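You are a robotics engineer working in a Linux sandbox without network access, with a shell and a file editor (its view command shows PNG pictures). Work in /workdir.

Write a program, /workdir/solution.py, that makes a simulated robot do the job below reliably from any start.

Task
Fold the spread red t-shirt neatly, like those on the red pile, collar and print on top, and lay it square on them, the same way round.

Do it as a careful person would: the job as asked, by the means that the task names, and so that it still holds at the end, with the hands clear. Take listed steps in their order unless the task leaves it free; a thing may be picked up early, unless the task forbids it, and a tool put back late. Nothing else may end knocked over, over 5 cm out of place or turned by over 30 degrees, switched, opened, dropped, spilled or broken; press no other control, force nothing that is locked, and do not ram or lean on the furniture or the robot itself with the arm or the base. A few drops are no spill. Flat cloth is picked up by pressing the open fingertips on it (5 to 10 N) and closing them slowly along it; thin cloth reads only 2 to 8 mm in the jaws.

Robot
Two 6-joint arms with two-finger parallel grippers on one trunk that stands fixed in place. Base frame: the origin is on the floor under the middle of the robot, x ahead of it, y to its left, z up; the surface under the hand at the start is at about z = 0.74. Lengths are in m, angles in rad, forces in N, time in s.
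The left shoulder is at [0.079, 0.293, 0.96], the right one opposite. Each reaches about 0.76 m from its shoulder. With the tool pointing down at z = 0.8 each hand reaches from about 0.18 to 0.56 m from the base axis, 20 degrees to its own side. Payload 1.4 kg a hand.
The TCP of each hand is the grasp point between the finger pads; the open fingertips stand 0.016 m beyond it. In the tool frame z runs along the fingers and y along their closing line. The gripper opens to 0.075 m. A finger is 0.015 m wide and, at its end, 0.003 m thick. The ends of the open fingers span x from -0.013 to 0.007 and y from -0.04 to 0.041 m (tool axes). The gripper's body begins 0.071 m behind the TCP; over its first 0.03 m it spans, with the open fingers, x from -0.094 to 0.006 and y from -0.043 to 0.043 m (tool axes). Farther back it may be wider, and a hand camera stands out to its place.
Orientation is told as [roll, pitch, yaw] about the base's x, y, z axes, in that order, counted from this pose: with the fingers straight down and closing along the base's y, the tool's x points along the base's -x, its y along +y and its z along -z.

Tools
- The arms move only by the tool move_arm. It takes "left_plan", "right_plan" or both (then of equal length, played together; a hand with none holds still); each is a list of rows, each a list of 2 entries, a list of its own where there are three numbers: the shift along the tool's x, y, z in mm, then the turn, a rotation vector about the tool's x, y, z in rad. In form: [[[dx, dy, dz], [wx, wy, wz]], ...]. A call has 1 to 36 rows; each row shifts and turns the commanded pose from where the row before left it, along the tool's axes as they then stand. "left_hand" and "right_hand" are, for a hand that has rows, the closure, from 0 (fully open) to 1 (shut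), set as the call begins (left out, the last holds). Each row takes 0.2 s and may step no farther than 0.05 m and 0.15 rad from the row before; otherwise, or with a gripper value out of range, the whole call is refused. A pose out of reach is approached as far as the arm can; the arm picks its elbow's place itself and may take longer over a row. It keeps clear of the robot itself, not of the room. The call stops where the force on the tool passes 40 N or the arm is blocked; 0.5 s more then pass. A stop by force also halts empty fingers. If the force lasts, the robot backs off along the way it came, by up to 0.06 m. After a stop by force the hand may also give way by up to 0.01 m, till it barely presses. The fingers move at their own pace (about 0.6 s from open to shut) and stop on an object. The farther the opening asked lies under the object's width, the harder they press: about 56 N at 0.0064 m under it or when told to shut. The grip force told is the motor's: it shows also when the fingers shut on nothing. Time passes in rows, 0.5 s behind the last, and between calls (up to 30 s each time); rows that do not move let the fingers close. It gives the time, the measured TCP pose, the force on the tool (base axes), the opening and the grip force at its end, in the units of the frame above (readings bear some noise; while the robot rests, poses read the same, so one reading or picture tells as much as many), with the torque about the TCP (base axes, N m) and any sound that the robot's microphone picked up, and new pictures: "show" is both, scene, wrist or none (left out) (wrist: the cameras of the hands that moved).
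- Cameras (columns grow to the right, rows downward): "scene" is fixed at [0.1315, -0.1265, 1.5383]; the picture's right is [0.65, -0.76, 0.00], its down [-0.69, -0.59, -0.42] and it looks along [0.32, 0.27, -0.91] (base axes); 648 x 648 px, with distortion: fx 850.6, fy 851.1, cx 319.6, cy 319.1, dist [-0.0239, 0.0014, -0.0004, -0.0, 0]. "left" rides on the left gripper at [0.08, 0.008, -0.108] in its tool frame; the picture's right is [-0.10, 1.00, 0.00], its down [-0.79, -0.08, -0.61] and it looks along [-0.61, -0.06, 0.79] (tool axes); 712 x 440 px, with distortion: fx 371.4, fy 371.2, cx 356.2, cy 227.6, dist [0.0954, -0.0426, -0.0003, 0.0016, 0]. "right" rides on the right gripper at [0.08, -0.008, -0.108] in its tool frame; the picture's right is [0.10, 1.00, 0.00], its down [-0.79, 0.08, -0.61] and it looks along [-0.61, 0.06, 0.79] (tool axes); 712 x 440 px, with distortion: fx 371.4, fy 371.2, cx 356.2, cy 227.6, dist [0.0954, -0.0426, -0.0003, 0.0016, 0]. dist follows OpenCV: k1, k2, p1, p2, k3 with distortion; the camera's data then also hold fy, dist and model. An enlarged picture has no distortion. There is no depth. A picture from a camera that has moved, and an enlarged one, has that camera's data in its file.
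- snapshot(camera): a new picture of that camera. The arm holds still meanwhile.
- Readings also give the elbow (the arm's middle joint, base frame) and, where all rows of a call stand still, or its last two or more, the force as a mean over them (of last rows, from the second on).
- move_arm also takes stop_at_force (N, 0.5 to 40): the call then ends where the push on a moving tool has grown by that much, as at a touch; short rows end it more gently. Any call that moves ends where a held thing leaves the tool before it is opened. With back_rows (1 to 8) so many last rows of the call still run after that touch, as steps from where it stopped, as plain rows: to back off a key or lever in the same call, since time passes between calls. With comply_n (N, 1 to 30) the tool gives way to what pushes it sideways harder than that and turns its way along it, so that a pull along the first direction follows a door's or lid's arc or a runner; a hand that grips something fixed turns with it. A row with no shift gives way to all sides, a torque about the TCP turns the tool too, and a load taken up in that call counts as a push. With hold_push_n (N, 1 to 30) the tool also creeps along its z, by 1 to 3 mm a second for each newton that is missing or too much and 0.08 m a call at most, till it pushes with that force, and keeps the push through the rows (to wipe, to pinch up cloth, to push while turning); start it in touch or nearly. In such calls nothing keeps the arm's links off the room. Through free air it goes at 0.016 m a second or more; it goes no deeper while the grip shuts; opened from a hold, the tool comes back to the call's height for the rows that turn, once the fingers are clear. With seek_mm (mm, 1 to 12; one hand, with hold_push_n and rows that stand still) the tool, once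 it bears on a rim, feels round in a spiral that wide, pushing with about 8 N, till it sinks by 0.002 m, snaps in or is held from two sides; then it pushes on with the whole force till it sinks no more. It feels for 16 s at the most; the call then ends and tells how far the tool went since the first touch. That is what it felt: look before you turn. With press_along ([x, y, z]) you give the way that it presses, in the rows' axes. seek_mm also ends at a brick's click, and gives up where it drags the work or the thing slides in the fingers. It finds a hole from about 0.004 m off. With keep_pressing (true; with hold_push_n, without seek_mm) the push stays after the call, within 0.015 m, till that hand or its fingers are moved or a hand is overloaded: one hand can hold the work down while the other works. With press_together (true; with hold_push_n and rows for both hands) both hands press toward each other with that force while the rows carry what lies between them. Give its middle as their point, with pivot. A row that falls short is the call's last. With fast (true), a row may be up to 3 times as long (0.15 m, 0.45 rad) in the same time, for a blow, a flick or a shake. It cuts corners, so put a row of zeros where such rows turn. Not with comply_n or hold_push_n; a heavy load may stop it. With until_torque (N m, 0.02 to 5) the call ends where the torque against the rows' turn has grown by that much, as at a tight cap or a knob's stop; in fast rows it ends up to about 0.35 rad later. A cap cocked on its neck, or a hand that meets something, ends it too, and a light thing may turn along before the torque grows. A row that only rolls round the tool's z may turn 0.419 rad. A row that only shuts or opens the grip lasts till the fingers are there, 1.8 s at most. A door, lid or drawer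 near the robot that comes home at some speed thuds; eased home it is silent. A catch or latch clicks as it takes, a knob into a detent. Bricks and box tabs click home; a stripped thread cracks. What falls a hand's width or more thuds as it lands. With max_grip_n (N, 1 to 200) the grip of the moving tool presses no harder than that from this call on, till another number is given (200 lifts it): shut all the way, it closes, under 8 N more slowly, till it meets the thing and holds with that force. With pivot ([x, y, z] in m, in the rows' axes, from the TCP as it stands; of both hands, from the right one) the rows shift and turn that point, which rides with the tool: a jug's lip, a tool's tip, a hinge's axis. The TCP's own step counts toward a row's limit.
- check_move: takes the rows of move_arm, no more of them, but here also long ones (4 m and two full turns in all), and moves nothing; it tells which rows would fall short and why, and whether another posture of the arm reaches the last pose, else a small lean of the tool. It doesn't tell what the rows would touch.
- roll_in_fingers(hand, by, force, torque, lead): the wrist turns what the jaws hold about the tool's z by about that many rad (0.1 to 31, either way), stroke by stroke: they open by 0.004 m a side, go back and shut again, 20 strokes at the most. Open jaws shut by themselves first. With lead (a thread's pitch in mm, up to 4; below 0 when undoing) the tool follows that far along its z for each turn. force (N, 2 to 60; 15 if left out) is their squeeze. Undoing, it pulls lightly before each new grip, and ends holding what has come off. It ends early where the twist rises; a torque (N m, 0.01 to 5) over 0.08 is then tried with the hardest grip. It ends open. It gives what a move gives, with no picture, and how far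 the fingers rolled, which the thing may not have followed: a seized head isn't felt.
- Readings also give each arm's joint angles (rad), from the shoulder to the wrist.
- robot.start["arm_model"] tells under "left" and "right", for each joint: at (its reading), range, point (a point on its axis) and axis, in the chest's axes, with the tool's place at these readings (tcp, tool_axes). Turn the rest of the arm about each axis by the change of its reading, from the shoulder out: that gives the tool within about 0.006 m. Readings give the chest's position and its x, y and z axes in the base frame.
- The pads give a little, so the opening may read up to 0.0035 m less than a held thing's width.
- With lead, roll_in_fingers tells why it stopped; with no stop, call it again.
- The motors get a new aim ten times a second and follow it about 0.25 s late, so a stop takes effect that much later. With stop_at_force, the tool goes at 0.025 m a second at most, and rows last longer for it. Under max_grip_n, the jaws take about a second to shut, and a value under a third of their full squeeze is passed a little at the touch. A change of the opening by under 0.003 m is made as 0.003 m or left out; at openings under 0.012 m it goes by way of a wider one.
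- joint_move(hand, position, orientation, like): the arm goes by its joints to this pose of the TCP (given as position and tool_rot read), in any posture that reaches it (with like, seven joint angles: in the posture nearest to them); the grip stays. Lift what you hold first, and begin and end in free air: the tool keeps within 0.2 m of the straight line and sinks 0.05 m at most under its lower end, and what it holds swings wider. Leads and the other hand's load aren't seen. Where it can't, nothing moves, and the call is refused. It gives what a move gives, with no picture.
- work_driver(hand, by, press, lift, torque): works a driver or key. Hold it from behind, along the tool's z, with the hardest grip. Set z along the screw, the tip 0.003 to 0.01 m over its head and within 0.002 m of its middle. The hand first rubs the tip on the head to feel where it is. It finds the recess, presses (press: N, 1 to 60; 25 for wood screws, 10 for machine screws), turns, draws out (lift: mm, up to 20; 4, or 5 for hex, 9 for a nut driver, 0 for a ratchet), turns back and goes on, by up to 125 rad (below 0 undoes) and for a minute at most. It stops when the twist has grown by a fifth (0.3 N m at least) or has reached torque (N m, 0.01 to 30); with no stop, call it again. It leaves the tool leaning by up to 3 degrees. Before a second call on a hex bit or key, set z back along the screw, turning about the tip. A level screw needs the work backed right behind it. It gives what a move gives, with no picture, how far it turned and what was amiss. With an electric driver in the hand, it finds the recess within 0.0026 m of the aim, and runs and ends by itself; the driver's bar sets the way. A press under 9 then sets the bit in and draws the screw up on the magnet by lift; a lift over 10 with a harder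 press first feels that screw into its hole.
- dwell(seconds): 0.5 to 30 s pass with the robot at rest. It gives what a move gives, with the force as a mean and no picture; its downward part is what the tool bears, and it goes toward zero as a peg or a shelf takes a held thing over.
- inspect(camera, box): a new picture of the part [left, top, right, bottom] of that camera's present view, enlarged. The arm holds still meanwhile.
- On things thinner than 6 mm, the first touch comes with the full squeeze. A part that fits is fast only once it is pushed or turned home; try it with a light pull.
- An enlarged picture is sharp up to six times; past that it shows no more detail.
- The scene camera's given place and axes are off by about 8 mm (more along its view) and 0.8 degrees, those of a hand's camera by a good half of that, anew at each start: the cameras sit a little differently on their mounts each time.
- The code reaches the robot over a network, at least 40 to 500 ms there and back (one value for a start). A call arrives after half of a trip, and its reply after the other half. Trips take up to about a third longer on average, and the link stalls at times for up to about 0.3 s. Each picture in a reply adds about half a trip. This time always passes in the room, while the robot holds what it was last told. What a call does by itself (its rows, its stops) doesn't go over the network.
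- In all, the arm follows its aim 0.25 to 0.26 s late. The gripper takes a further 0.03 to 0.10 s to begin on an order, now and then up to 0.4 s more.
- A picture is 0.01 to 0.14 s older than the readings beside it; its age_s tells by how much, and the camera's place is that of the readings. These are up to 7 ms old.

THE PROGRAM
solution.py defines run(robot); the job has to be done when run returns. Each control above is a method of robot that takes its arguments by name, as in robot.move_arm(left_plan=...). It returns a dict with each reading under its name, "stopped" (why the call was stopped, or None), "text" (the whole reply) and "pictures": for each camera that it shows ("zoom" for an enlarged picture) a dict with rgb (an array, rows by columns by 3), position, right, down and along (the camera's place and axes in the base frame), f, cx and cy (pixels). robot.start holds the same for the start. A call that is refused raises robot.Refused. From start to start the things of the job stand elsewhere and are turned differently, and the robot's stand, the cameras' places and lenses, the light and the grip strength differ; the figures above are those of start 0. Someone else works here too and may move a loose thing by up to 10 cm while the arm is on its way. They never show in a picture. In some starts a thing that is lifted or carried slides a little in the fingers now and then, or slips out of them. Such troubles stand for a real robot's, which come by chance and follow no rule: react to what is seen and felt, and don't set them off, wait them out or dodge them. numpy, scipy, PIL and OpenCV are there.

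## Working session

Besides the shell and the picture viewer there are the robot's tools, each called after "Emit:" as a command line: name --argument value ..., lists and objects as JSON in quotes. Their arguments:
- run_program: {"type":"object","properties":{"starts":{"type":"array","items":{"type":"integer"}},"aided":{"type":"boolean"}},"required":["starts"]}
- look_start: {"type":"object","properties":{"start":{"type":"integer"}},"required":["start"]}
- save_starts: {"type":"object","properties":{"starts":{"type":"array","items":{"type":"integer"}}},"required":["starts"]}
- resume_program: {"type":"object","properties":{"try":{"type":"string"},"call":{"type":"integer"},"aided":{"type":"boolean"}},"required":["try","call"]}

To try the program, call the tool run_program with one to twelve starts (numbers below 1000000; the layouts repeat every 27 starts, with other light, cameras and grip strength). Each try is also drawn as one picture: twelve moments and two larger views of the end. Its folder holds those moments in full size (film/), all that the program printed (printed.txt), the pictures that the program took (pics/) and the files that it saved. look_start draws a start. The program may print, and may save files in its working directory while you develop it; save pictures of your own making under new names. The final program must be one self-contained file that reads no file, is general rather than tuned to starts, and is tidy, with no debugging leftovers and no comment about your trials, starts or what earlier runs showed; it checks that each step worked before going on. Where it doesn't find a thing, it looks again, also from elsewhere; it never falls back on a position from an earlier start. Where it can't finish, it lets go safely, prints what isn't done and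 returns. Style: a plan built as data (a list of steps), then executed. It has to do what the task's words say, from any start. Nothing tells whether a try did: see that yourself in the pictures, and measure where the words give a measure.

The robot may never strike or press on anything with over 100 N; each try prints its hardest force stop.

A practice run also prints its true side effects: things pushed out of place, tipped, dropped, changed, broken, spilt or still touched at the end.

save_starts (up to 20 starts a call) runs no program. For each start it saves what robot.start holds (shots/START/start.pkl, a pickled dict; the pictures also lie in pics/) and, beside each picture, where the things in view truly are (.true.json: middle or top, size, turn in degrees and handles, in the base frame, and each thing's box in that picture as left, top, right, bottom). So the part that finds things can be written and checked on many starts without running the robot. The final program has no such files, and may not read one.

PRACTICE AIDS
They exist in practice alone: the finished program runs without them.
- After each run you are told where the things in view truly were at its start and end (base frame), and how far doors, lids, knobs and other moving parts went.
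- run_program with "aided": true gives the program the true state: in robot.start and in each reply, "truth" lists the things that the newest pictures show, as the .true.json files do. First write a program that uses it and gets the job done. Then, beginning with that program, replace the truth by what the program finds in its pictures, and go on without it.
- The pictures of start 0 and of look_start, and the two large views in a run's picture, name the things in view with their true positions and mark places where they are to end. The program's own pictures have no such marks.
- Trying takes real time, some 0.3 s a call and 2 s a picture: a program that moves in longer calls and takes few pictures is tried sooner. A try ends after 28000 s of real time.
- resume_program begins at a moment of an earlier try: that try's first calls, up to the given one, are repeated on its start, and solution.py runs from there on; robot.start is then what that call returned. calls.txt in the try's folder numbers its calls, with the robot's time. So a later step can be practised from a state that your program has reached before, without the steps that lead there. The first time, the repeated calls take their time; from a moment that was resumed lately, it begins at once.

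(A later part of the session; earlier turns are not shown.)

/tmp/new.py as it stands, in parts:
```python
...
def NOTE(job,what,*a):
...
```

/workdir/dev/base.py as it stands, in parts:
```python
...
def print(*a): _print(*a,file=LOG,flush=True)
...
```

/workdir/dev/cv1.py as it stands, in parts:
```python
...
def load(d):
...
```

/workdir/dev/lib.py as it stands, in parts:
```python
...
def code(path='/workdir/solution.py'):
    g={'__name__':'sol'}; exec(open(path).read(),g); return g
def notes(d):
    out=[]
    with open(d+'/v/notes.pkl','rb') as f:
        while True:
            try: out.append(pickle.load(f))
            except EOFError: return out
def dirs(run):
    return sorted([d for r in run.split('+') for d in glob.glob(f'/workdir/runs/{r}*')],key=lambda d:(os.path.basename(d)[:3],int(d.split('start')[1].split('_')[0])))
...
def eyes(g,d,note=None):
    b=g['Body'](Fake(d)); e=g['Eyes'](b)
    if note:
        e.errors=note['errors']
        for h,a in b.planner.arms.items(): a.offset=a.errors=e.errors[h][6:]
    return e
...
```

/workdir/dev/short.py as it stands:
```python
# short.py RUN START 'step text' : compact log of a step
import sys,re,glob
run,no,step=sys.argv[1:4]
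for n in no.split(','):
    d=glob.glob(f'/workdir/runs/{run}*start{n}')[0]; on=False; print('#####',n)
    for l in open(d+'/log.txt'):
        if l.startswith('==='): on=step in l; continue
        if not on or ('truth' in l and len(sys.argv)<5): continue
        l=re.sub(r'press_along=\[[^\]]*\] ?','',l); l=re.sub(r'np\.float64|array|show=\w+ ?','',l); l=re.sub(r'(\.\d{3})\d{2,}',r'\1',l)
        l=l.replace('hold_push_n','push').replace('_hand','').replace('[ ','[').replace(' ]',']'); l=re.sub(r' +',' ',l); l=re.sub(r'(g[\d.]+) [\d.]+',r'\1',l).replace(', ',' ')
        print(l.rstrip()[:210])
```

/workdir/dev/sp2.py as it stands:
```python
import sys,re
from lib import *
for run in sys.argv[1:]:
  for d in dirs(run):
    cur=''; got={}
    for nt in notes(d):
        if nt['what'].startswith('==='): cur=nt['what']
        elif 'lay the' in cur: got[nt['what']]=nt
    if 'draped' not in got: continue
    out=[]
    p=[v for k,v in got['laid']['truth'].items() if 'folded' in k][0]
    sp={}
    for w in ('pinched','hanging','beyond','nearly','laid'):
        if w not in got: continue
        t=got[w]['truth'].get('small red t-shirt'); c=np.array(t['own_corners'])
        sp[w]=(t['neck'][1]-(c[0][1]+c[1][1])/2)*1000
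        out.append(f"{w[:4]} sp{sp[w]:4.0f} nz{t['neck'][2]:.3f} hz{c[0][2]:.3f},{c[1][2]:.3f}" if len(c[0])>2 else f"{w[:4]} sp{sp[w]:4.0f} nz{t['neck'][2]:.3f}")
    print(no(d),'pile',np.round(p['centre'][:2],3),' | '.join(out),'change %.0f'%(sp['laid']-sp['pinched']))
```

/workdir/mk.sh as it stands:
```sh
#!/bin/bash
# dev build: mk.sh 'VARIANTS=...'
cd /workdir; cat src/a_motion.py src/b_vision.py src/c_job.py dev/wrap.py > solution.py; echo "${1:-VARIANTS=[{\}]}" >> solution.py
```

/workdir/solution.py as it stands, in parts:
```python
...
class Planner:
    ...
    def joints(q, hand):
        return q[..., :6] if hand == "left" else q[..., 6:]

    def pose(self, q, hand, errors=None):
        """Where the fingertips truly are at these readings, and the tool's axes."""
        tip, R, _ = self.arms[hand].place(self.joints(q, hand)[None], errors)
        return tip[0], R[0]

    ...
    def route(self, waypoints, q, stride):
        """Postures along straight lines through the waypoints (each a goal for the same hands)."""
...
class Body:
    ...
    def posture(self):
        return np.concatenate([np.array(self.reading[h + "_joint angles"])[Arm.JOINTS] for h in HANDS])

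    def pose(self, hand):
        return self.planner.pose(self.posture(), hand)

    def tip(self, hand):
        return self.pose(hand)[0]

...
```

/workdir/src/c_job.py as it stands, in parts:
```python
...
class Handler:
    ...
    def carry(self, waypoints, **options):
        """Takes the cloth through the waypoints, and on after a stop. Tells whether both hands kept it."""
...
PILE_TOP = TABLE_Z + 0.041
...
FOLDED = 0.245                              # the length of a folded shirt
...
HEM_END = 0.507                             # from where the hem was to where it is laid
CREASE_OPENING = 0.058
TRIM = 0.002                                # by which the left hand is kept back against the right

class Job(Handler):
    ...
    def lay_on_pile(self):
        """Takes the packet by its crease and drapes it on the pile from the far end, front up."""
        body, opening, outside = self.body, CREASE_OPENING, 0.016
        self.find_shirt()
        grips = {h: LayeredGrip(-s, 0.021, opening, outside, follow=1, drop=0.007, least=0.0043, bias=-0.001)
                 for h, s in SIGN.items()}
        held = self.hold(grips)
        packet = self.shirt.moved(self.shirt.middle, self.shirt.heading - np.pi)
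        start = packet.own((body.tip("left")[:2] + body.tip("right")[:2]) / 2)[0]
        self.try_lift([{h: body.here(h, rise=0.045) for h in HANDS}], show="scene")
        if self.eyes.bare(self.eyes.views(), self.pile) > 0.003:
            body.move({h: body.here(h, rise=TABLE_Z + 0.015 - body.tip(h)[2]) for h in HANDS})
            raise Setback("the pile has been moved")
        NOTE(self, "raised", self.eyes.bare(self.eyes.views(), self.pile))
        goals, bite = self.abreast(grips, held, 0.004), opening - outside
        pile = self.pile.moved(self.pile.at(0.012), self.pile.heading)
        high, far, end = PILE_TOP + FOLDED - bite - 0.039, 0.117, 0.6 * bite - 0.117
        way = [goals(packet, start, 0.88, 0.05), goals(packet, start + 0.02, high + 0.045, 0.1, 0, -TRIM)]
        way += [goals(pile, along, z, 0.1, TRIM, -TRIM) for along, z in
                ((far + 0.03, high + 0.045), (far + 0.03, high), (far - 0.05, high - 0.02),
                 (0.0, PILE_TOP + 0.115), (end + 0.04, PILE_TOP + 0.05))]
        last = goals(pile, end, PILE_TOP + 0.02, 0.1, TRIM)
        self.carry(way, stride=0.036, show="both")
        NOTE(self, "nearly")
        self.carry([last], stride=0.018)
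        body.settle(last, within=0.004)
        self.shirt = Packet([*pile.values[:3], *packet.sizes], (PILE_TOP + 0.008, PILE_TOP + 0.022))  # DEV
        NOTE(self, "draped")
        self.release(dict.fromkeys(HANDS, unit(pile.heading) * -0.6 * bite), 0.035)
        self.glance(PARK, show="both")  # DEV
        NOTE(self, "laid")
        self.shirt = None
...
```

```bash
cd /workdir/dev; cat > t_high.py <<'EOF'
from lib import *
d=dirs('039')[2]
g=code(d+'/solution.py'); cur=''; got={}
for nt in notes(d):
    if nt['what'].startswith('==='): cur=nt['what']
    elif 'lay the' in cur: got[nt['what']]=nt
calls=[]
with open(d+'/v/calls.pkl','rb') as f:
    while True:
        try: calls.append(pickle.load(f))
        except EOFError: break
e=eyes(g,d,got['raised']); b=e.body; b.reading=calls[got['raised']['n']-1][1]
np.set_printoptions(precision=3,suppress=True,linewidth=200)
for h in ('left','right'): print(h,b.tip(h),g['attitude'](b.pose(h)[1]))
tilts={h:g['attitude'](b.pose(h)[1])[2] for h in ('left','right')}
def goals(x,y,z): return {h:g['Goal']([x,y+s*0.082],z,-s*np.pi/2,s*0.1,tilts[h],care=(2,1,2)) for h,s in g['SIGN'].items()}
for top in (0.99,1.01,1.03,1.05):
  for px in (0.335,0.386):
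    way=[goals(0.43,0.14,0.88),goals(0.45,0.14,top),goals(px+0.159,-0.13,top),goals(px+0.159,-0.13,0.945)]
    q=b.posture(); print('top',top,'pile',px)
    for w in way[:]:
        q=b.planner.route([w],q,0.036)[-1]
        print('   ',*[f"{h[0]} {(b.planner.pose(q,h)[0]-w[h].tip)*1000} {g['attitude'](b.planner.pose(q,h)[1])} el {b.planner.joints(q,h)[2]:.2f}" for h in ('left','right')])
EOF
python3 t_high.py; python3 short.py 039 1208 'lay the' | cut -c1-260 | tail -22
```

```text
left [0.414 0.211 0.773] [-1.55  -0.057  0.479]
right [0.436 0.073 0.76 ] [ 1.577 -0.     0.509]
top 0.99 pile 0.335
    l [-0.001  0.     0.   ] [-1.571  0.101  0.479] el 1.74 r [-0. -0.  0.] [ 1.571 -0.101  0.509] el 1.28
    l [-0.  0. -0.] [-1.57   0.107  0.479] el 1.24 r [-0.003 -0.002 -0.003] [ 1.565 -0.237  0.539] el 0.97
    l [-0.006  0.005 -0.005] [-1.565  0.403  0.535] el 0.94 r [-0.001 -0.    -0.   ] [ 1.57  -0.106  0.508] el 1.03
    l [-0.005  0.003 -0.003] [-1.564  0.313  0.519] el 0.96 r [-0. -0. -0.] [ 1.571 -0.096  0.508] el 1.23
top 0.99 pile 0.386
    l [-0.001  0.     0.   ] [-1.571  0.101  0.479] el 1.74 r [-0. -0.  0.] [ 1.571 -0.101  0.509] el 1.28
    l [-0.  0. -0.] [-1.57   0.107  0.479] el 1.24 r [-0.003 -0.002 -0.003] [ 1.565 -0.237  0.539] el 0.97
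    l [-0.01   0.007 -0.007] [-1.568  0.558  0.55 ] el 0.92 r [-0.003  0.    -0.002] [ 1.557 -0.259  0.513] el 0.97
    l [-0.009  0.006 -0.005] [-1.565  0.473  0.538] el 0.93 r [-0.002 -0.    -0.001] [ 1.565 -0.168  0.51 ] el 0.99
top 1.01 pile 0.335
    l [-0.001  0.     0.   ] [-1.571  0.101  0.479] el 1.74 r [-0. -0.  0.] [ 1.571 -0.101  0.509] el 1.28
    l [-0.001 -0.    -0.001] [-1.568  0.131  0.48 ] el 1.18 r [-0.004 -0.003 -0.004] [ 1.564 -0.284  0.55 ] el 0.96
    l [-0.007  0.005 -0.006] [-1.566  0.448  0.542] el 0.93 r [-0.002 -0.    -0.001] [ 1.567 -0.143  0.51 ] el 0.99
    l [-0.005  0.003 -0.003] [-1.564  0.313  0.519] el 0.96 r [-0.001 -0.    -0.   ] [ 1.571 -0.096  0.508] el 1.23
top 1.01 pile 0.386
    l [-0.001  0.     0.   ] [-1.571  0.101  0.479] el 1.74 r [-0. -0.  0.] [ 1.571 -0.101  0.509] el 1.28
    l [-0.001 -0.    -0.001] [-1.568  0.131  0.48 ] el 1.18 r [-0.004 -0.003 -0.004] [ 1.564 -0.284  0.55 ] el 0.96
    l [-0.011  0.008 -0.008] [-1.57   0.6    0.555] el 0.91 r [-0.004  0.    -0.003] [ 1.554 -0.304  0.514] el 0.97
    l [-0.009  0.006 -0.005] [-1.565  0.473  0.538] el 0.93 r [-0.002 -0.    -0.001] [ 1.565 -0.168  0.51 ] el 0.99
top 1.03 pile 0.335
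    l [-0.001  0.     0.   ] [-1.571  0.101  0.479] el 1.74 r [-0. -0.  0.] [ 1.571 -0.101  0.509] el 1.28
    l [-0.001 -0.    -0.001] [-1.563  0.184  0.481] el 1.16 r [-0.005 -0.004 -0.005] [ 1.565 -0.334  0.561] el 0.95
    l [-0.008  0.006 -0.007] [-1.568  0.496  0.549] el 0.92 r [-0.002  0.    -0.001] [ 1.562 -0.196  0.512] el 0.98
    l [-0.005  0.003 -0.003] [-1.564  0.313  0.519] el 0.96 r [-0. -0.  0.] [ 1.571 -0.096  0.508] el 1.23
top 1.03 pile 0.386
    l [-0.001  0.     0.   ] [-1.571  0.101  0.479] el 1.74 r [-0. -0.  0.] [ 1.571 -0.101  0.509] el 1.28
    l [-0.001 -0.    -0.001] [-1.563  0.184  0.481] el 1.16 r [-0.005 -0.004 -0.005] [ 1.565 -0.334  0.561] el 0.95
    l [-0.011  0.008 -0.009] [-1.573  0.645  0.559] el 0.90 r [-0.005  0.    -0.004] [ 1.551 -0.351  0.515] el 0.96
    l [-0.012  0.008 -0.004] [-1.565  0.473  0.538] el 0.93 r [-0.002 -0.    -0.001] [ 1.565 -0.168  0.51 ] el 0.99
top 1.05 pile 0.335
    l [-0.001  0.     0.   ] [-1.571  0.101  0.479] el 1.74 r [-0. -0.  0.] [ 1.571 -0.101  0.509] el 1.28
    l [-0.001 -0.001 -0.002] [-1.556  0.237  0.481] el 1.14 r [-0.006 -0.005 -0.006] [ 1.565 -0.388  0.571] el 0.94
    l [-0.009  0.007 -0.008] [-1.571  0.546  0.556] el 0.92 r [-0.003  0.    -0.003] [ 1.558 -0.251  0.514] el 0.97
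    l [-0.005  0.003 -0.003] [-1.564  0.313  0.519] el 0.96 r [-0.001 -0.    -0.   ] [ 1.571 -0.098  0.508] el 1.24
top 1.05 pile 0.386
    l [-0.001  0.     0.   ] [-1.571  0.101  0.479] el 1.74 r [-0. -0.  0.] [ 1.571 -0.101  0.509] el 1.28
    l [-0.001 -0.001 -0.002] [-1.556  0.237  0.481] el 1.14 r [-0.006 -0.005 -0.006] [ 1.565 -0.388  0.571] el 0.94
    l [-0.012  0.009 -0.01 ] [-1.576  0.692  0.564] el 0.89 r [-0.006  0.    -0.005] [ 1.547 -0.402  0.517] el 0.95
    l [-0.009  0.007 -0.005] [-1.565  0.473  0.538] el 0.93 r [-0.002 -0.    -0.001] [ 1.565 -0.168  0.51 ] el 0.99
#89 [223.6] n=5 push=6 l [0.434 0.213 0.745] a[-1.55 0.05 0.47] F[1 2 10] g0.0566 | r [0.444 0.071 0.748] a[1.58 -0.03 0.49] F[1 -1 10] g0.0574
#90 [225.1] n=4 push=6 l [0.433 0.213 0.741] a[-1.55 -0.08 0.46] F[-2 0 7] g0.0566 | r [0.444 0.07 0.746] a[1.58 0.04 0.47] F[-2 -2 7] g0.0574
 * level {'left': ([5.929 -0.235 1.278]) 'right': ([4.622 0.306 2.757])} shirt [0.326 0.138 3.157 0.238 0.199 0.066]
#91 [227.0] n=4 push=6 left=1.0 right=1.0 l [0.415 0.212 0.743] a[-1.55 -0.06 0.47] F[2 2 9] g0.0055 | r [0.437 0.076 0.747] a[1.58 -0.01 0.51] F[0 -2 7] g0.0049
 * pinched {'left': ([-0.084 -0.069]) 'right': ([-0.097 0.068])} {'left': ([-0.073 -0.074]) 'right': ([-0.076 0.072])} shirt [0.336 0.138 3.2 0.238 0.199 0.066]
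#92 [228.5] n=2 l [0.414 0.211 0.773] a[-1.55 -0.06 0.48] F[2 1 -1] g0.0053 | r [0.435 0.073 0.76] a[1.58 -0. 0.51] F[0 0 -2] g0.0049
 * raised 0.0 shirt [0.336 0.138 3.2 0.238 0.199 0.066]
#93 [235.0] n=27 l [0.338 -0.06 0.824] a[-1.59 0.11 0.49] F[4 -5 -1] g0.0051 | r [0.331 -0.205 0.827] a[1.56 -0.11 0.52] F[3 0 0] g0.0049
 * nearly shirt [0.336 0.138 3.2 0.238 0.199 0.066]
#94 [236.6] n=3 l [0.306 -0.061 0.806] a[-1.58 0.13 0.5] F[4 -3 0] g0.0051 | r [0.299 -0.205 0.802] a[1.56 -0.13 0.52] F[2 0 0] g0.0049
#95 [237.4] n=1 l [0.302 -0.059 0.804] a[-1.59 0.12 0.49] F[3 -3 0] g0.0051 | r [0.296 -0.205 0.802] a[1.55 -0.12 0.52] F[2 0 0] g0.0049
 * draped shirt [0.386 -0.135 -0.017 0.238 0.199 0.066]
#96 [238.9] n=4 left=0.53 right=0.53 l [0.266 -0.052 0.8 ] a[-1.59 0.08 0.47] F[1 -2 0] g0.0352 | r [0.264 -0.207 0.803] a[1.55 -0.1 0.51] F[3 -1 0] g0.035
#97 [240.2] n=3 l [0.258 -0.048 0.888] a[-1.59 0.07 0.46] F[0 0 -2] g0.0352 | r [0.254 -0.208 0.89] a[1.54 -0.08 0.5] F[0 -1 -1] g0.035
#98 [243.3] n=12 l [0.328 0.44 0.951] a[-1.1 -0.01 -0.01] F[-3 -2 -2] g0.0352 | r [0.33 -0.44 0.948] a[1.1 0.01 -0.01] F[-4 1 -2] g0.035
 * laid shirt [0.386 -0.135 -0.017 0.238 0.199 0.066]
#99 [244.5] n=1 l [0.33 0.44 0.949] a[-1.1 -0. -0.] F[1 0 0] g0.0352 | r [0.33 -0.44 0.949] a[1.1 0.01 -0.01] F[2 -1 0] g0.035
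#100 [248.1] n=12 left=0.92 l [0.328 -0.069 0.969] a[-0.99 0.04 0.3] F[-4 7 -4] g0.0065 | r [0.329 -0.439 0.95] a[1.1 0. -0.01] F[1 0 0] g0.035
#101 [251.4] n=12 right=0.92 l [0.327 0.441 0.952] a[-1.09 -0. -0.01] F[-3 -1 -2] g0.0065 | r [0.304 -0.174 0.97] a[0.5 -0.01 -0.09] F[-3 -2 -3] g0.0059
 * found 0.8646 shirt [0.374 -0.135 -0.017 0.232 0.203 0.14]
 * pile shirt [0.374 -0.133 -0.003 0.231 0.199 0.136] pile [0.374 -0.133 -0.003 0.231 0.199 0.136]
 * checked 0.0 0.004 shirt [0.374 -0.133 -0.003 0.231 0.199 0.136]
```

```bash
cd /workdir; cp src/c_job.py dev/old_job_039.py; python3 - <<'EOF'
p='src/c_job.py'; s=open(p).read()
old=s[s.index("        high, far, end = PILE_TOP + FOLDED - bite"):s.index('        NOTE(self, "nearly")')]
new='''        clear, far, end = PILE_TOP + FOLDED - 0.6 * bite + 0.025, 0.117, 0.6 * bite - 0.117
        self.carry([goals(packet, start, 0.88, 0.05), goals(packet, start + 0.02, clear, 0.1, 0, -TRIM)], stride=0.036,
                   show="scene",  # DEV
                   )
        NOTE(self, "hanging")
        self.carry([goals(pile, far + 0.03, clear, 0.1, TRIM, -TRIM)], stride=0.024,
                   show="scene",  # DEV
                   )
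        NOTE(self, "beyond")
        way = [goals(pile, along, z, 0.1, TRIM, -TRIM) for along, z in
               ((far + 0.03, clear - 0.08), (far - 0.05, clear - 0.1), (0.0, PILE_TOP + 0.115), (end + 0.04, PILE_TOP + 0.05))]
        last = goals(pile, end, PILE_TOP + 0.02, 0.1, TRIM)
        self.carry(way, stride=0.036, show="both")
'''
s=s.replace(old,new).replace("CREASE_OPENING = 0.058\n","").replace("self.body, CREASE_OPENING, 0.016","self.body, 0.06, 0.016")
open(p,'w').write(s)
EOF
./mk.sh; OMP_NUM_THREADS=1 timeout 300 python3 dev/mock2.py 0 2>&1 | grep -E "Not|Could|Error|start|cpu|File|MOCK|miss" | uniq | cut -c1-200
```

```text
== start 0
cpu 11.2 sim 302
```

Emit:
run_program --starts '[1218,1219,1220,1221,1222,1223,1224,1225,1226,1227,1228,1229]' --aided true

```text
start 1218: the program ran to its end; ended at 274 s after 114 calls; force stops 0; side effects: none; picture: runs/040_start1218/film.png
truly, at the start (base frame, m): small red t-shirt middle [0.467, 0.096, 0.742], its own corners (two of the hem, then the upper outer ends) [[0.216, -0.098, 0.742], [0.199, 0.267, 0.743], [0.581, 0.376, 0.743], [0.606, -0.172, 0.743]], the middle of its top edge [0.691, 0.106, 0.742], 100% lying open; folded red t-shirt middle [0.382, -0.411, 0.771], turned -89.0 degrees; folded red t-shirt middle [0.379, -0.408, 0.75], turned -91.0 degrees
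truly, at the end (base frame, m): small red t-shirt middle [0.379, -0.406, 0.792], its own corners (two of the hem, then the upper outer ends) [[0.504, -0.341, 0.79], [0.51, -0.471, 0.794], [0.412, -0.345, 0.79], [0.384, -0.463, 0.801]], the middle of its top edge [0.499, -0.403, 0.788], 27% lying open; folded red t-shirt middle [0.389, -0.407, 0.771], turned -91.0 degrees; folded red t-shirt middle [0.386, -0.409, 0.75], turned -92.0 degrees

start 1219: the program ran to its end; ended at 289 s after 111 calls; force stops 0; side effects: none; picture: runs/040_start1219/film.png
truly, at the start (base frame, m): small red t-shirt middle [0.486, 0.088, 0.742], its own corners (two of the hem, then the upper outer ends) [[0.179, 0.008, 0.742], [0.307, 0.349, 0.743], [0.702, 0.3, 0.743], [0.509, -0.214, 0.743]], the middle of its top edge [0.696, 0.009, 0.742], 100% lying open; folded red t-shirt middle [0.332, -0.411, 0.771], turned -89.0 degrees; folded red t-shirt middle [0.329, -0.408, 0.75], turned -91.0 degrees
truly, at the end (base frame, m): small red t-shirt middle [0.336, -0.4, 0.795], its own corners (two of the hem, then the upper outer ends) [[0.465, -0.341, 0.792], [0.458, -0.47, 0.791], [0.338, -0.345, 0.797], [0.351, -0.435, 0.797]], the middle of its top edge [0.456, -0.394, 0.789], 26% lying open; folded red t-shirt middle [0.349, -0.403, 0.771], turned -90.0 degrees; folded red t-shirt middle [0.345, -0.404, 0.75], turned -92.0 degrees

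start 1220: the program ran to its end; ended at 287 s after 118 calls; force stops 0; side effects: none; picture: runs/040_start1220/film.png
truly, at the start (base frame, m): small red t-shirt middle [0.456, -0.009, 0.742], its own corners (two of the hem, then the upper outer ends) [[0.228, -0.23, 0.742], [0.171, 0.13, 0.743], [0.538, 0.282, 0.743], [0.624, -0.26, 0.743]], the middle of its top edge [0.677, 0.027, 0.742], 100% lying open; folded red t-shirt middle [0.332, -0.511, 0.771], turned -89.0 degrees; folded red t-shirt middle [0.329, -0.508, 0.75], turned -91.0 degrees
truly, at the end (base frame, m): small red t-shirt middle [0.326, -0.504, 0.793], its own corners (two of the hem, then the upper outer ends) [[0.443, -0.42, 0.786], [0.444, -0.567, 0.788], [0.348, -0.462, 0.795], [0.381, -0.546, 0.797]], the middle of its top edge [0.447, -0.524, 0.783], 29% lying open; folded red t-shirt middle [0.328, -0.505, 0.75], turned -92.0 degrees

start 1221: the program ran to its end; ended at 314 s after 112 calls; force stops 0; side effects: none; picture: runs/040_start1221/film.png
truly, at the start (base frame, m): small red t-shirt middle [0.481, 0.003, 0.742], its own corners (two of the hem, then the upper outer ends) [[0.243, -0.207, 0.742], [0.203, 0.155, 0.743], [0.577, 0.29, 0.743], [0.638, -0.256, 0.743]], the middle of its top edge [0.704, 0.028, 0.742], 100% lying open; folded red t-shirt middle [0.332, -0.461, 0.771], turned -89.0 degrees; folded red t-shirt middle [0.329, -0.458, 0.75], turned -91.0 degrees
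truly, at the end (base frame, m): small red t-shirt middle [0.339, -0.464, 0.796], its own corners (two of the hem, then the upper outer ends) [[0.477, -0.418, 0.786], [0.435, -0.528, 0.783], [0.356, -0.41, 0.79], [0.347, -0.544, 0.797]], the middle of its top edge [0.459, -0.463, 0.787], 24% lying open; folded red t-shirt middle [0.352, -0.464, 0.771], turned -91.0 degrees; folded red t-shirt middle [0.348, -0.466, 0.75], turned -93.0 degrees

start 1222: the program ran to its end; ended at 288 s after 111 calls; force stops 0; side effects: none; picture: runs/040_start1222/film.png
truly, at the start (base frame, m): small red t-shirt middle [0.454, -0.003, 0.742], its own corners (two of the hem, then the upper outer ends) [[0.221, -0.218, 0.742], [0.172, 0.143, 0.743], [0.544, 0.286, 0.743], [0.616, -0.258, 0.743]], the middle of its top edge [0.676, 0.027, 0.742], 100% lying open; folded red t-shirt middle [0.332, -0.461, 0.771], turned -89.0 degrees; folded red t-shirt middle [0.329, -0.458, 0.75], turned -91.0 degrees
truly, at the end (base frame, m): small red t-shirt middle [0.341, -0.465, 0.797], its own corners (two of the hem, then the upper outer ends) [[0.475, -0.398, 0.792], [0.45, -0.542, 0.788], [0.362, -0.416, 0.797], [0.371, -0.488, 0.804]], the middle of its top edge [0.457, -0.471, 0.784], 27% lying open

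start 1223: the program ran to its end; ended at 276 s after 121 calls; force stops 0; side effects: none; picture: runs/040_start1223/film.png
truly, at the start (base frame, m): small red t-shirt middle [0.51, 0.151, 0.742], its own corners (two of the hem, then the upper outer ends) [[0.228, 0.006, 0.742], [0.278, 0.367, 0.743], [0.673, 0.405, 0.743], [0.598, -0.139, 0.743]], the middle of its top edge [0.732, 0.12, 0.742], 100% lying open; folded red t-shirt middle [0.382, -0.361, 0.771], turned -89.0 degrees; folded red t-shirt middle [0.379, -0.358, 0.75], turned -91.0 degrees
truly, at the end (base frame, m): small red t-shirt middle [0.373, -0.36, 0.794], its own corners (two of the hem, then the upper outer ends) [[0.503, -0.316, 0.793], [0.501, -0.425, 0.791], [0.389, -0.322, 0.792], [0.396, -0.418, 0.802]], the middle of its top edge [0.491, -0.365, 0.793], 27% lying open; folded red t-shirt middle [0.387, -0.362, 0.771], turned -90.0 degrees; folded red t-shirt middle [0.383, -0.363, 0.75], turned -92.0 degrees

start 1224: the program ran to its end; ended at 314 s after 119 calls; force stops 0; side effects: none; picture: runs/040_start1224/film.png
truly, at the start (base frame, m): small red t-shirt middle [0.516, 0.024, 0.742], its own corners (two of the hem, then the upper outer ends) [[0.252, -0.152, 0.742], [0.261, 0.212, 0.743], [0.65, 0.295, 0.743], [0.636, -0.254, 0.743]], the middle of its top edge [0.74, 0.018, 0.742], 100% lying open; folded red t-shirt middle [0.382, -0.411, 0.771], turned -89.0 degrees; folded red t-shirt middle [0.379, -0.408, 0.75], turned -91.0 degrees
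truly, at the end (base frame, m): small red t-shirt middle [0.382, -0.412, 0.796], its own corners (two of the hem, then the upper outer ends) [[0.511, -0.36, 0.789], [0.498, -0.473, 0.796], [0.415, -0.366, 0.791], [0.41, -0.463, 0.813]], the middle of its top edge [0.501, -0.42, 0.791], 25% lying open; folded red t-shirt middle [0.394, -0.41, 0.771], turned -90.0 degrees; folded red t-shirt middle [0.39, -0.412, 0.75], turned -91.0 degrees

start 1225: the program ran to its end; ended at 289 s after 111 calls; force stops 0; side effects: none; picture: runs/040_start1225/film.png
truly, at the start (base frame, m): small red t-shirt middle [0.477, 0.038, 0.742], its own corners (two of the hem, then the upper outer ends) [[0.24, -0.173, 0.742], [0.198, 0.19, 0.743], [0.572, 0.325, 0.743], [0.634, -0.221, 0.743]], the middle of its top edge [0.699, 0.063, 0.742], 100% lying open; folded red t-shirt middle [0.332, -0.461, 0.771], turned -89.0 degrees; folded red t-shirt middle [0.329, -0.458, 0.75], turned -91.0 degrees
truly, at the end (base frame, m): small red t-shirt middle [0.342, -0.463, 0.793], its own corners (two of the hem, then the upper outer ends) [[0.464, -0.407, 0.791], [0.471, -0.521, 0.791], [0.381, -0.43, 0.795], [0.364, -0.506, 0.801]], the middle of its top edge [0.458, -0.465, 0.79], 27% lying open; folded red t-shirt middle [0.343, -0.463, 0.75], turned -92.0 degrees

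start 1226: the program ran to its end; ended at 330 s after 113 calls; force stops 0; side effects: none; picture: runs/040_start1226/film.png
truly, at the start (base frame, m): small red t-shirt middle [0.451, 0.067, 0.742], its own corners (two of the hem, then the upper outer ends) [[0.168, -0.077, 0.742], [0.22, 0.284, 0.743], [0.615, 0.32, 0.743], [0.538, -0.223, 0.743]], the middle of its top edge [0.673, 0.035, 0.742], 100% lying open; folded red t-shirt middle [0.332, -0.411, 0.771], turned -89.0 degrees; folded red t-shirt middle [0.329, -0.408, 0.75], turned -91.0 degrees
truly, at the end (base frame, m): small red t-shirt middle [0.335, -0.398, 0.791], its own corners (two of the hem, then the upper outer ends) [[0.451, -0.348, 0.787], [0.439, -0.532, 0.758], [0.369, -0.338, 0.791], [0.361, -0.444, 0.791]], the middle of its top edge [0.457, -0.372, 0.785], 31% lying open; folded red t-shirt middle [0.341, -0.409, 0.771], turned -90.0 degrees; folded red t-shirt middle [0.338, -0.406, 0.75], turned -92.0 degrees

start 1227: the program ran to its end; ended at 317 s after 112 calls; force stops 0; side effects: none; picture: runs/040_start1227/film.png
truly, at the start (base frame, m): small red t-shirt middle [0.49, -0.033, 0.742], its own corners (two of the hem, then the upper outer ends) [[0.274, -0.266, 0.742], [0.198, 0.09, 0.743], [0.556, 0.262, 0.743], [0.672, -0.275, 0.743]], the middle of its top edge [0.709, 0.014, 0.742], 100% lying open; folded red t-shirt middle [0.332, -0.511, 0.771], turned -89.0 degrees
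truly, at the end (base frame, m): small red t-shirt middle [0.342, -0.515, 0.795], its own corners (two of the hem, then the upper outer ends) [[0.477, -0.483, 0.79], [0.464, -0.595, 0.787], [0.374, -0.468, 0.792], [0.36, -0.562, 0.806]], the middle of its top edge [0.457, -0.513, 0.789], 27% lying open; folded red t-shirt middle [0.358, -0.512, 0.771], turned -90.0 degrees; folded red t-shirt middle [0.354, -0.513, 0.75], turned -92.0 degrees

start 1228: the program ran to its end; ended at 265 s after 112 calls; force stops 0; side effects: none; picture: runs/040_start1228/film.png
truly, at the start (base frame, m): small red t-shirt middle [0.432, 0.043, 0.742], its own corners (two of the hem, then the upper outer ends) [[0.173, -0.141, 0.742], [0.171, 0.224, 0.743], [0.558, 0.318, 0.743], [0.56, -0.231, 0.743]], the middle of its top edge [0.656, 0.044, 0.742], 100% lying open; folded red t-shirt middle [0.332, -0.461, 0.771], turned -89.0 degrees; folded red t-shirt middle [0.329, -0.458, 0.75], turned -91.0 degrees
truly, at the end (base frame, m): small red t-shirt middle [0.339, -0.468, 0.795], its own corners (two of the hem, then the upper outer ends) [[0.462, -0.4, 0.794], [0.456, -0.526, 0.785], [0.371, -0.428, 0.796], [0.377, -0.507, 0.802]], the middle of its top edge [0.458, -0.481, 0.785], 27% lying open; folded red t-shirt middle [0.335, -0.468, 0.75], turned -91.0 degrees

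start 1229: the program ran to its end; ended at 292 s after 112 calls; force stops 0; side effects: none; picture: runs/040_start1229/film.png
truly, at the start (base frame, m): small red t-shirt middle [0.469, 0.01, 0.742], its own corners (two of the hem, then the upper outer ends) [[0.198, -0.154, 0.742], [0.222, 0.209, 0.743], [0.614, 0.276, 0.743], [0.577, -0.272, 0.743]], the middle of its top edge [0.692, -0.005, 0.742], 100% lying open; folded red t-shirt middle [0.332, -0.461, 0.771], turned -89.0 degrees; folded red t-shirt middle [0.329, -0.458, 0.75], turned -91.0 degrees
truly, at the end (base frame, m): small red t-shirt middle [0.335, -0.454, 0.795], its own corners (two of the hem, then the upper outer ends) [[0.472, -0.372, 0.788], [0.445, -0.522, 0.784], [0.358, -0.406, 0.791], [0.36, -0.497, 0.805]], the middle of its top edge [0.452, -0.469, 0.785], 27% lying open; folded red t-shirt middle [0.352, -0.454, 0.771], turned -90.0 degrees; folded red t-shirt middle [0.348, -0.456, 0.75], turned -92.0 degrees
```

```bash
cd /workdir/dev; python3 sp2.py 040; grep -hE "setback|Could|Not done" ../runs/040*/log.txt ../runs/040*/printed.txt | head; python3 dstat.py 040 | cut -c1-250; BARE=1 python3 stage.py 040 'lay the shirt' laid last 4 0.001 -0.17,0.17,-0.165,0.165
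```

```text
1218 pile [ 0.386 -0.14 ] pinc sp  -4 nz0.742 hz0.742,0.742 | hang sp   3 nz0.814 hz0.804,0.794 | beyo sp   6 nz0.819 hz0.803,0.798 | near sp   2 nz0.782 hz0.774,0.780 | laid sp   3 nz0.788 hz0.790,0.795 change 7
1219 pile [ 0.335 -0.135] pinc sp   4 nz0.742 hz0.742,0.742 | hang sp  12 nz0.817 hz0.801,0.803 | beyo sp  12 nz0.820 hz0.800,0.810 | near sp  13 nz0.783 hz0.772,0.779 | laid sp  11 nz0.789 hz0.792,0.792 change 7
1220 pile [ 0.332 -0.13 ] pinc sp  -9 nz0.742 hz0.745,0.742 | hang sp -26 nz0.801 hz0.800,0.799 | beyo sp -28 nz0.809 hz0.803,0.810 | near sp -30 nz0.773 hz0.772,0.776 | laid sp -30 nz0.783 hz0.786,0.788 change -21
1221 pile [ 0.336 -0.134] pinc sp  15 nz0.742 hz0.742,0.742 | hang sp  13 nz0.815 hz0.796,0.799 | beyo sp  18 nz0.821 hz0.797,0.812 | near sp  12 nz0.782 hz0.762,0.782 | laid sp  11 nz0.788 hz0.786,0.783 change -4
1222 pile [ 0.335 -0.131] pinc sp   5 nz0.742 hz0.742,0.742 | hang sp   0 nz0.808 hz0.797,0.798 | beyo sp  -8 nz0.817 hz0.800,0.810 | near sp  -2 nz0.776 hz0.773,0.773 | laid sp  -1 nz0.784 hz0.792,0.788 change -6
1223 pile [ 0.387 -0.136] pinc sp  -3 nz0.742 hz0.742,0.743 | hang sp   5 nz0.819 hz0.803,0.790 | beyo sp   8 nz0.826 hz0.802,0.801 | near sp   6 nz0.787 hz0.775,0.781 | laid sp   6 nz0.794 hz0.794,0.791 change 9
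1224 pile [ 0.385 -0.129] pinc sp  -8 nz0.742 hz0.742,0.742 | hang sp  -6 nz0.813 hz0.798,0.796 | beyo sp  -7 nz0.819 hz0.797,0.807 | near sp   0 nz0.782 hz0.777,0.784 | laid sp  -3 nz0.793 hz0.790,0.797 change 5
1225 pile [ 0.332 -0.13 ] pinc sp   2 nz0.742 hz0.742,0.742 | hang sp   9 nz0.813 hz0.803,0.789 | beyo sp   7 nz0.817 hz0.802,0.799 | near sp  -1 nz0.780 hz0.768,0.773 | laid sp  -2 nz0.790 hz0.791,0.791 change -4
1226 pile [ 0.338 -0.131] pinc sp  14 nz0.742 hz0.742,0.746 | hang sp  51 nz0.808 hz0.810,0.794 | beyo sp  50 nz0.812 hz0.810,0.805 | near sp  66 nz0.773 hz0.778,0.773 | laid sp  68 nz0.785 hz0.788,0.759 change 54
1227 pile [ 0.336 -0.133] pinc sp  20 nz0.742 hz0.742,0.742 | hang sp  10 nz0.824 hz0.806,0.799 | beyo sp  13 nz0.829 hz0.809,0.807 | near sp  24 nz0.783 hz0.772,0.778 | laid sp  25 nz0.789 hz0.790,0.787 change 6
1228 pile [ 0.339 -0.134] pinc sp  -7 nz0.742 hz0.742,0.742 | hang sp -10 nz0.802 hz0.801,0.793 | beyo sp -13 nz0.809 hz0.802,0.803 | near sp -16 nz0.774 hz0.778,0.771 | laid sp -18 nz0.786 hz0.795,0.786 change -11
1229 pile [ 0.337 -0.129] pinc sp  10 nz0.742 hz0.742,0.742 | hang sp -19 nz0.819 hz0.800,0.807 | beyo sp -23 nz0.826 hz0.799,0.816 | near sp -20 nz0.784 hz0.782,0.783 | laid sp -21 nz0.786 hz0.788,0.784 change -31
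neck (x,y,z) relative to the middle of the hands | hands: dx(l-r), dy, dz | gaps
1218 hove [-194, -6, -33] h[0, 153, -4] pinc [-176, -12, -5] h[-10, 135, 0] hang [7, 10, -204] h[-8, 148, -3] beyo [16, 6, -203] h[4, 148, -2] drap [196, 5, -13] h[7, 147, 2] gap [68, 68] 
      laid neck [110, 6] mid [-10, 1] corners [[-114, -92], [113, -92], [102, 116], [-117, 94]] top 0.817 est [-11, 1]
1219 hove [-197, -6, -33] h[-8, 152, -4] pinc [-175, -7, -3] h[-1, 140, 1] hang [4, 9, -199] h[-7, 150, 1] beyo [13, 0, -200] h[5, 153, -3] drap [192, 12, -12] h[7, 154, 2] gap [70, 73] 
      laid neck [106, 12] mid [-13, 4] corners [[-114, -101], [95, -103], [104, 115], [-115, 99]] top 0.817 est [-10, 2]
1220 hove [-203, -29, -34] h[-11, 153, -7] pinc [-179, -31, -5] h[4, 136, -3] hang [5, -22, -214] h[-4, 153, -2] beyo [15, -26, -213] h[5, 157, -4] drap [203, -23, -18] h[5, 153, 0] gap [76, 62] 
      laid neck [117, -17] mid [-5, 3] corners [[104, -104], [111, 106], [-111, 96], [-119, -91]] top 0.813 est [-10, 5]
1221 hove [-193, 10, -33] h[-4, 149, -3] pinc [-174, 5, -6] h[-8, 127, -3] hang [6, 23, -202] h[-1, 142, 3] beyo [17, 10, -201] h[5, 139, -1] drap [195, -1, -13] h[8, 140, 2] gap [82, 68] 
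      laid neck [107, 3] mid [-13, -1] corners [[-120, -90], [100, -83], [116, 97], [-109, 92]] top 0.82 est [-11, 0]
1222 hove [-196, -11, -33] h[-10, 149, 1] pinc [-178, -24, -5] h[-14, 135, -4] hang [10, 5, -207] h[-12, 147, 1] beyo [18, -2, -206] h[8, 149, 0] drap [190, -11, -16] h[6, 149, 2] gap [50, 62] 
      laid neck [105, -8] mid [-11, -3] corners [[103, -92], [118, 99], [-112, 93], [-116, -98]] top 0.824 est [-12, -1]
1223 hove [-192, -14, -31] h[-1, 152, 1] pinc [-166, -24, -5] h[-16, 127, -4] hang [8, 11, -196] h[-5, 144, 2] beyo [23, -3, -194] h[6, 144, -3] drap [190, -7, -6] h[11, 141, 4] gap [79, 68] 
      laid neck [103, -2] mid [-14, 1] corners [[-121, -91], [109, -100], [107, 111], [-116, 96]] top 0.813 est [-10, 3]
1224 hove [-193, -13, -32] h[-7, 144, 1] pinc [-177, -18, -4] h[-1, 132, -2] hang [-2, -10, -201] h[-5, 140, -1] beyo [13, -23, -201] h[8, 141, -9] drap [192, -12, -8] h[4, 140, 3] gap [64, 64] 
      laid neck [107, -9] mid [-12, -1] corners [[-116, -89], [121, -67], [98, 94], [-110, 87]] top 0.825 est [-11, 2]
1225 hove [-193, -15, -31] h[-7, 157, -2] pinc [-175, -31, -6] h[-24, 135, -6] hang [3, 9, -204] h[-14, 147, 1] beyo [13, -3, -205] h[4, 149, -3] drap [197, -7, -12] h[4, 148, 2] gap [63, 70] 
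      laid neck [112, -2] mid [-5, -1] corners [[-113, -98], [116, -96], [108, 109], [-113, 97]] top 0.813 est [-10, 1]
1226 hove [-200, -1, -31] h[-9, 158, -5] pinc [-179, -15, -7] h[-19, 139, -3] hang [-4, 24, -208] h[-11, 151, 0] beyo [9, 19, -209] h[10, 157, -2] drap [199, 27, -17] h[10, 152, 2] gap [73, 64] 
      laid neck [116, 37] mid [-7, 12] corners [[-115, -89], [105, -128], [96, 128], [-114, 106]] top 0.811 est [-9, 7]
1227 hove [-192, 1, -30] h[3, 159, 3] pinc [-168, 3, -3] h[1, 134, -3] hang [12, 4, -192] h[-1, 150, -1] beyo [16, 0, -192] h[0, 150, 0] drap [184, -1, -10] h[5, 149, 3] gap [70, 66] 
      laid neck [99, 0] mid [-16, -3] corners [[92, -98], [115, 78], [-112, 99], [-116, -96]] top 0.818 est [-10, 0]
1228 hove [-197, -8, -33] h[-5, 151, -7] pinc [-179, -11, -5] h[3, 127, -5] hang [10, 1, -214] h[-3, 140, -1] beyo [25, -7, -213] h[7, 145, -1] drap [204, -19, -17] h[7, 141, 1] gap [70, 70] 
      laid neck [119, -16] mid [0, -1] corners [[113, -96], [113, 109], [-109, 90], [-112, -89]] top 0.818 est [-10, 2]
1229 hove [-200, -5, -30] h[-10, 159, 2] pinc [-179, -4, -3] h[6, 146, 6] hang [6, -16, -197] h[0, 163, 2] beyo [12, -22, -195] h[9, 165, -3] drap [182, -15, -14] h[7, 163, 2] gap [70, 63] 
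      laid neck [100, -14] mid [-17, 0] corners [[79, -118], [118, 89], [-110, 103], [-118, -89]] top 0.826 est [-8, 1]
```

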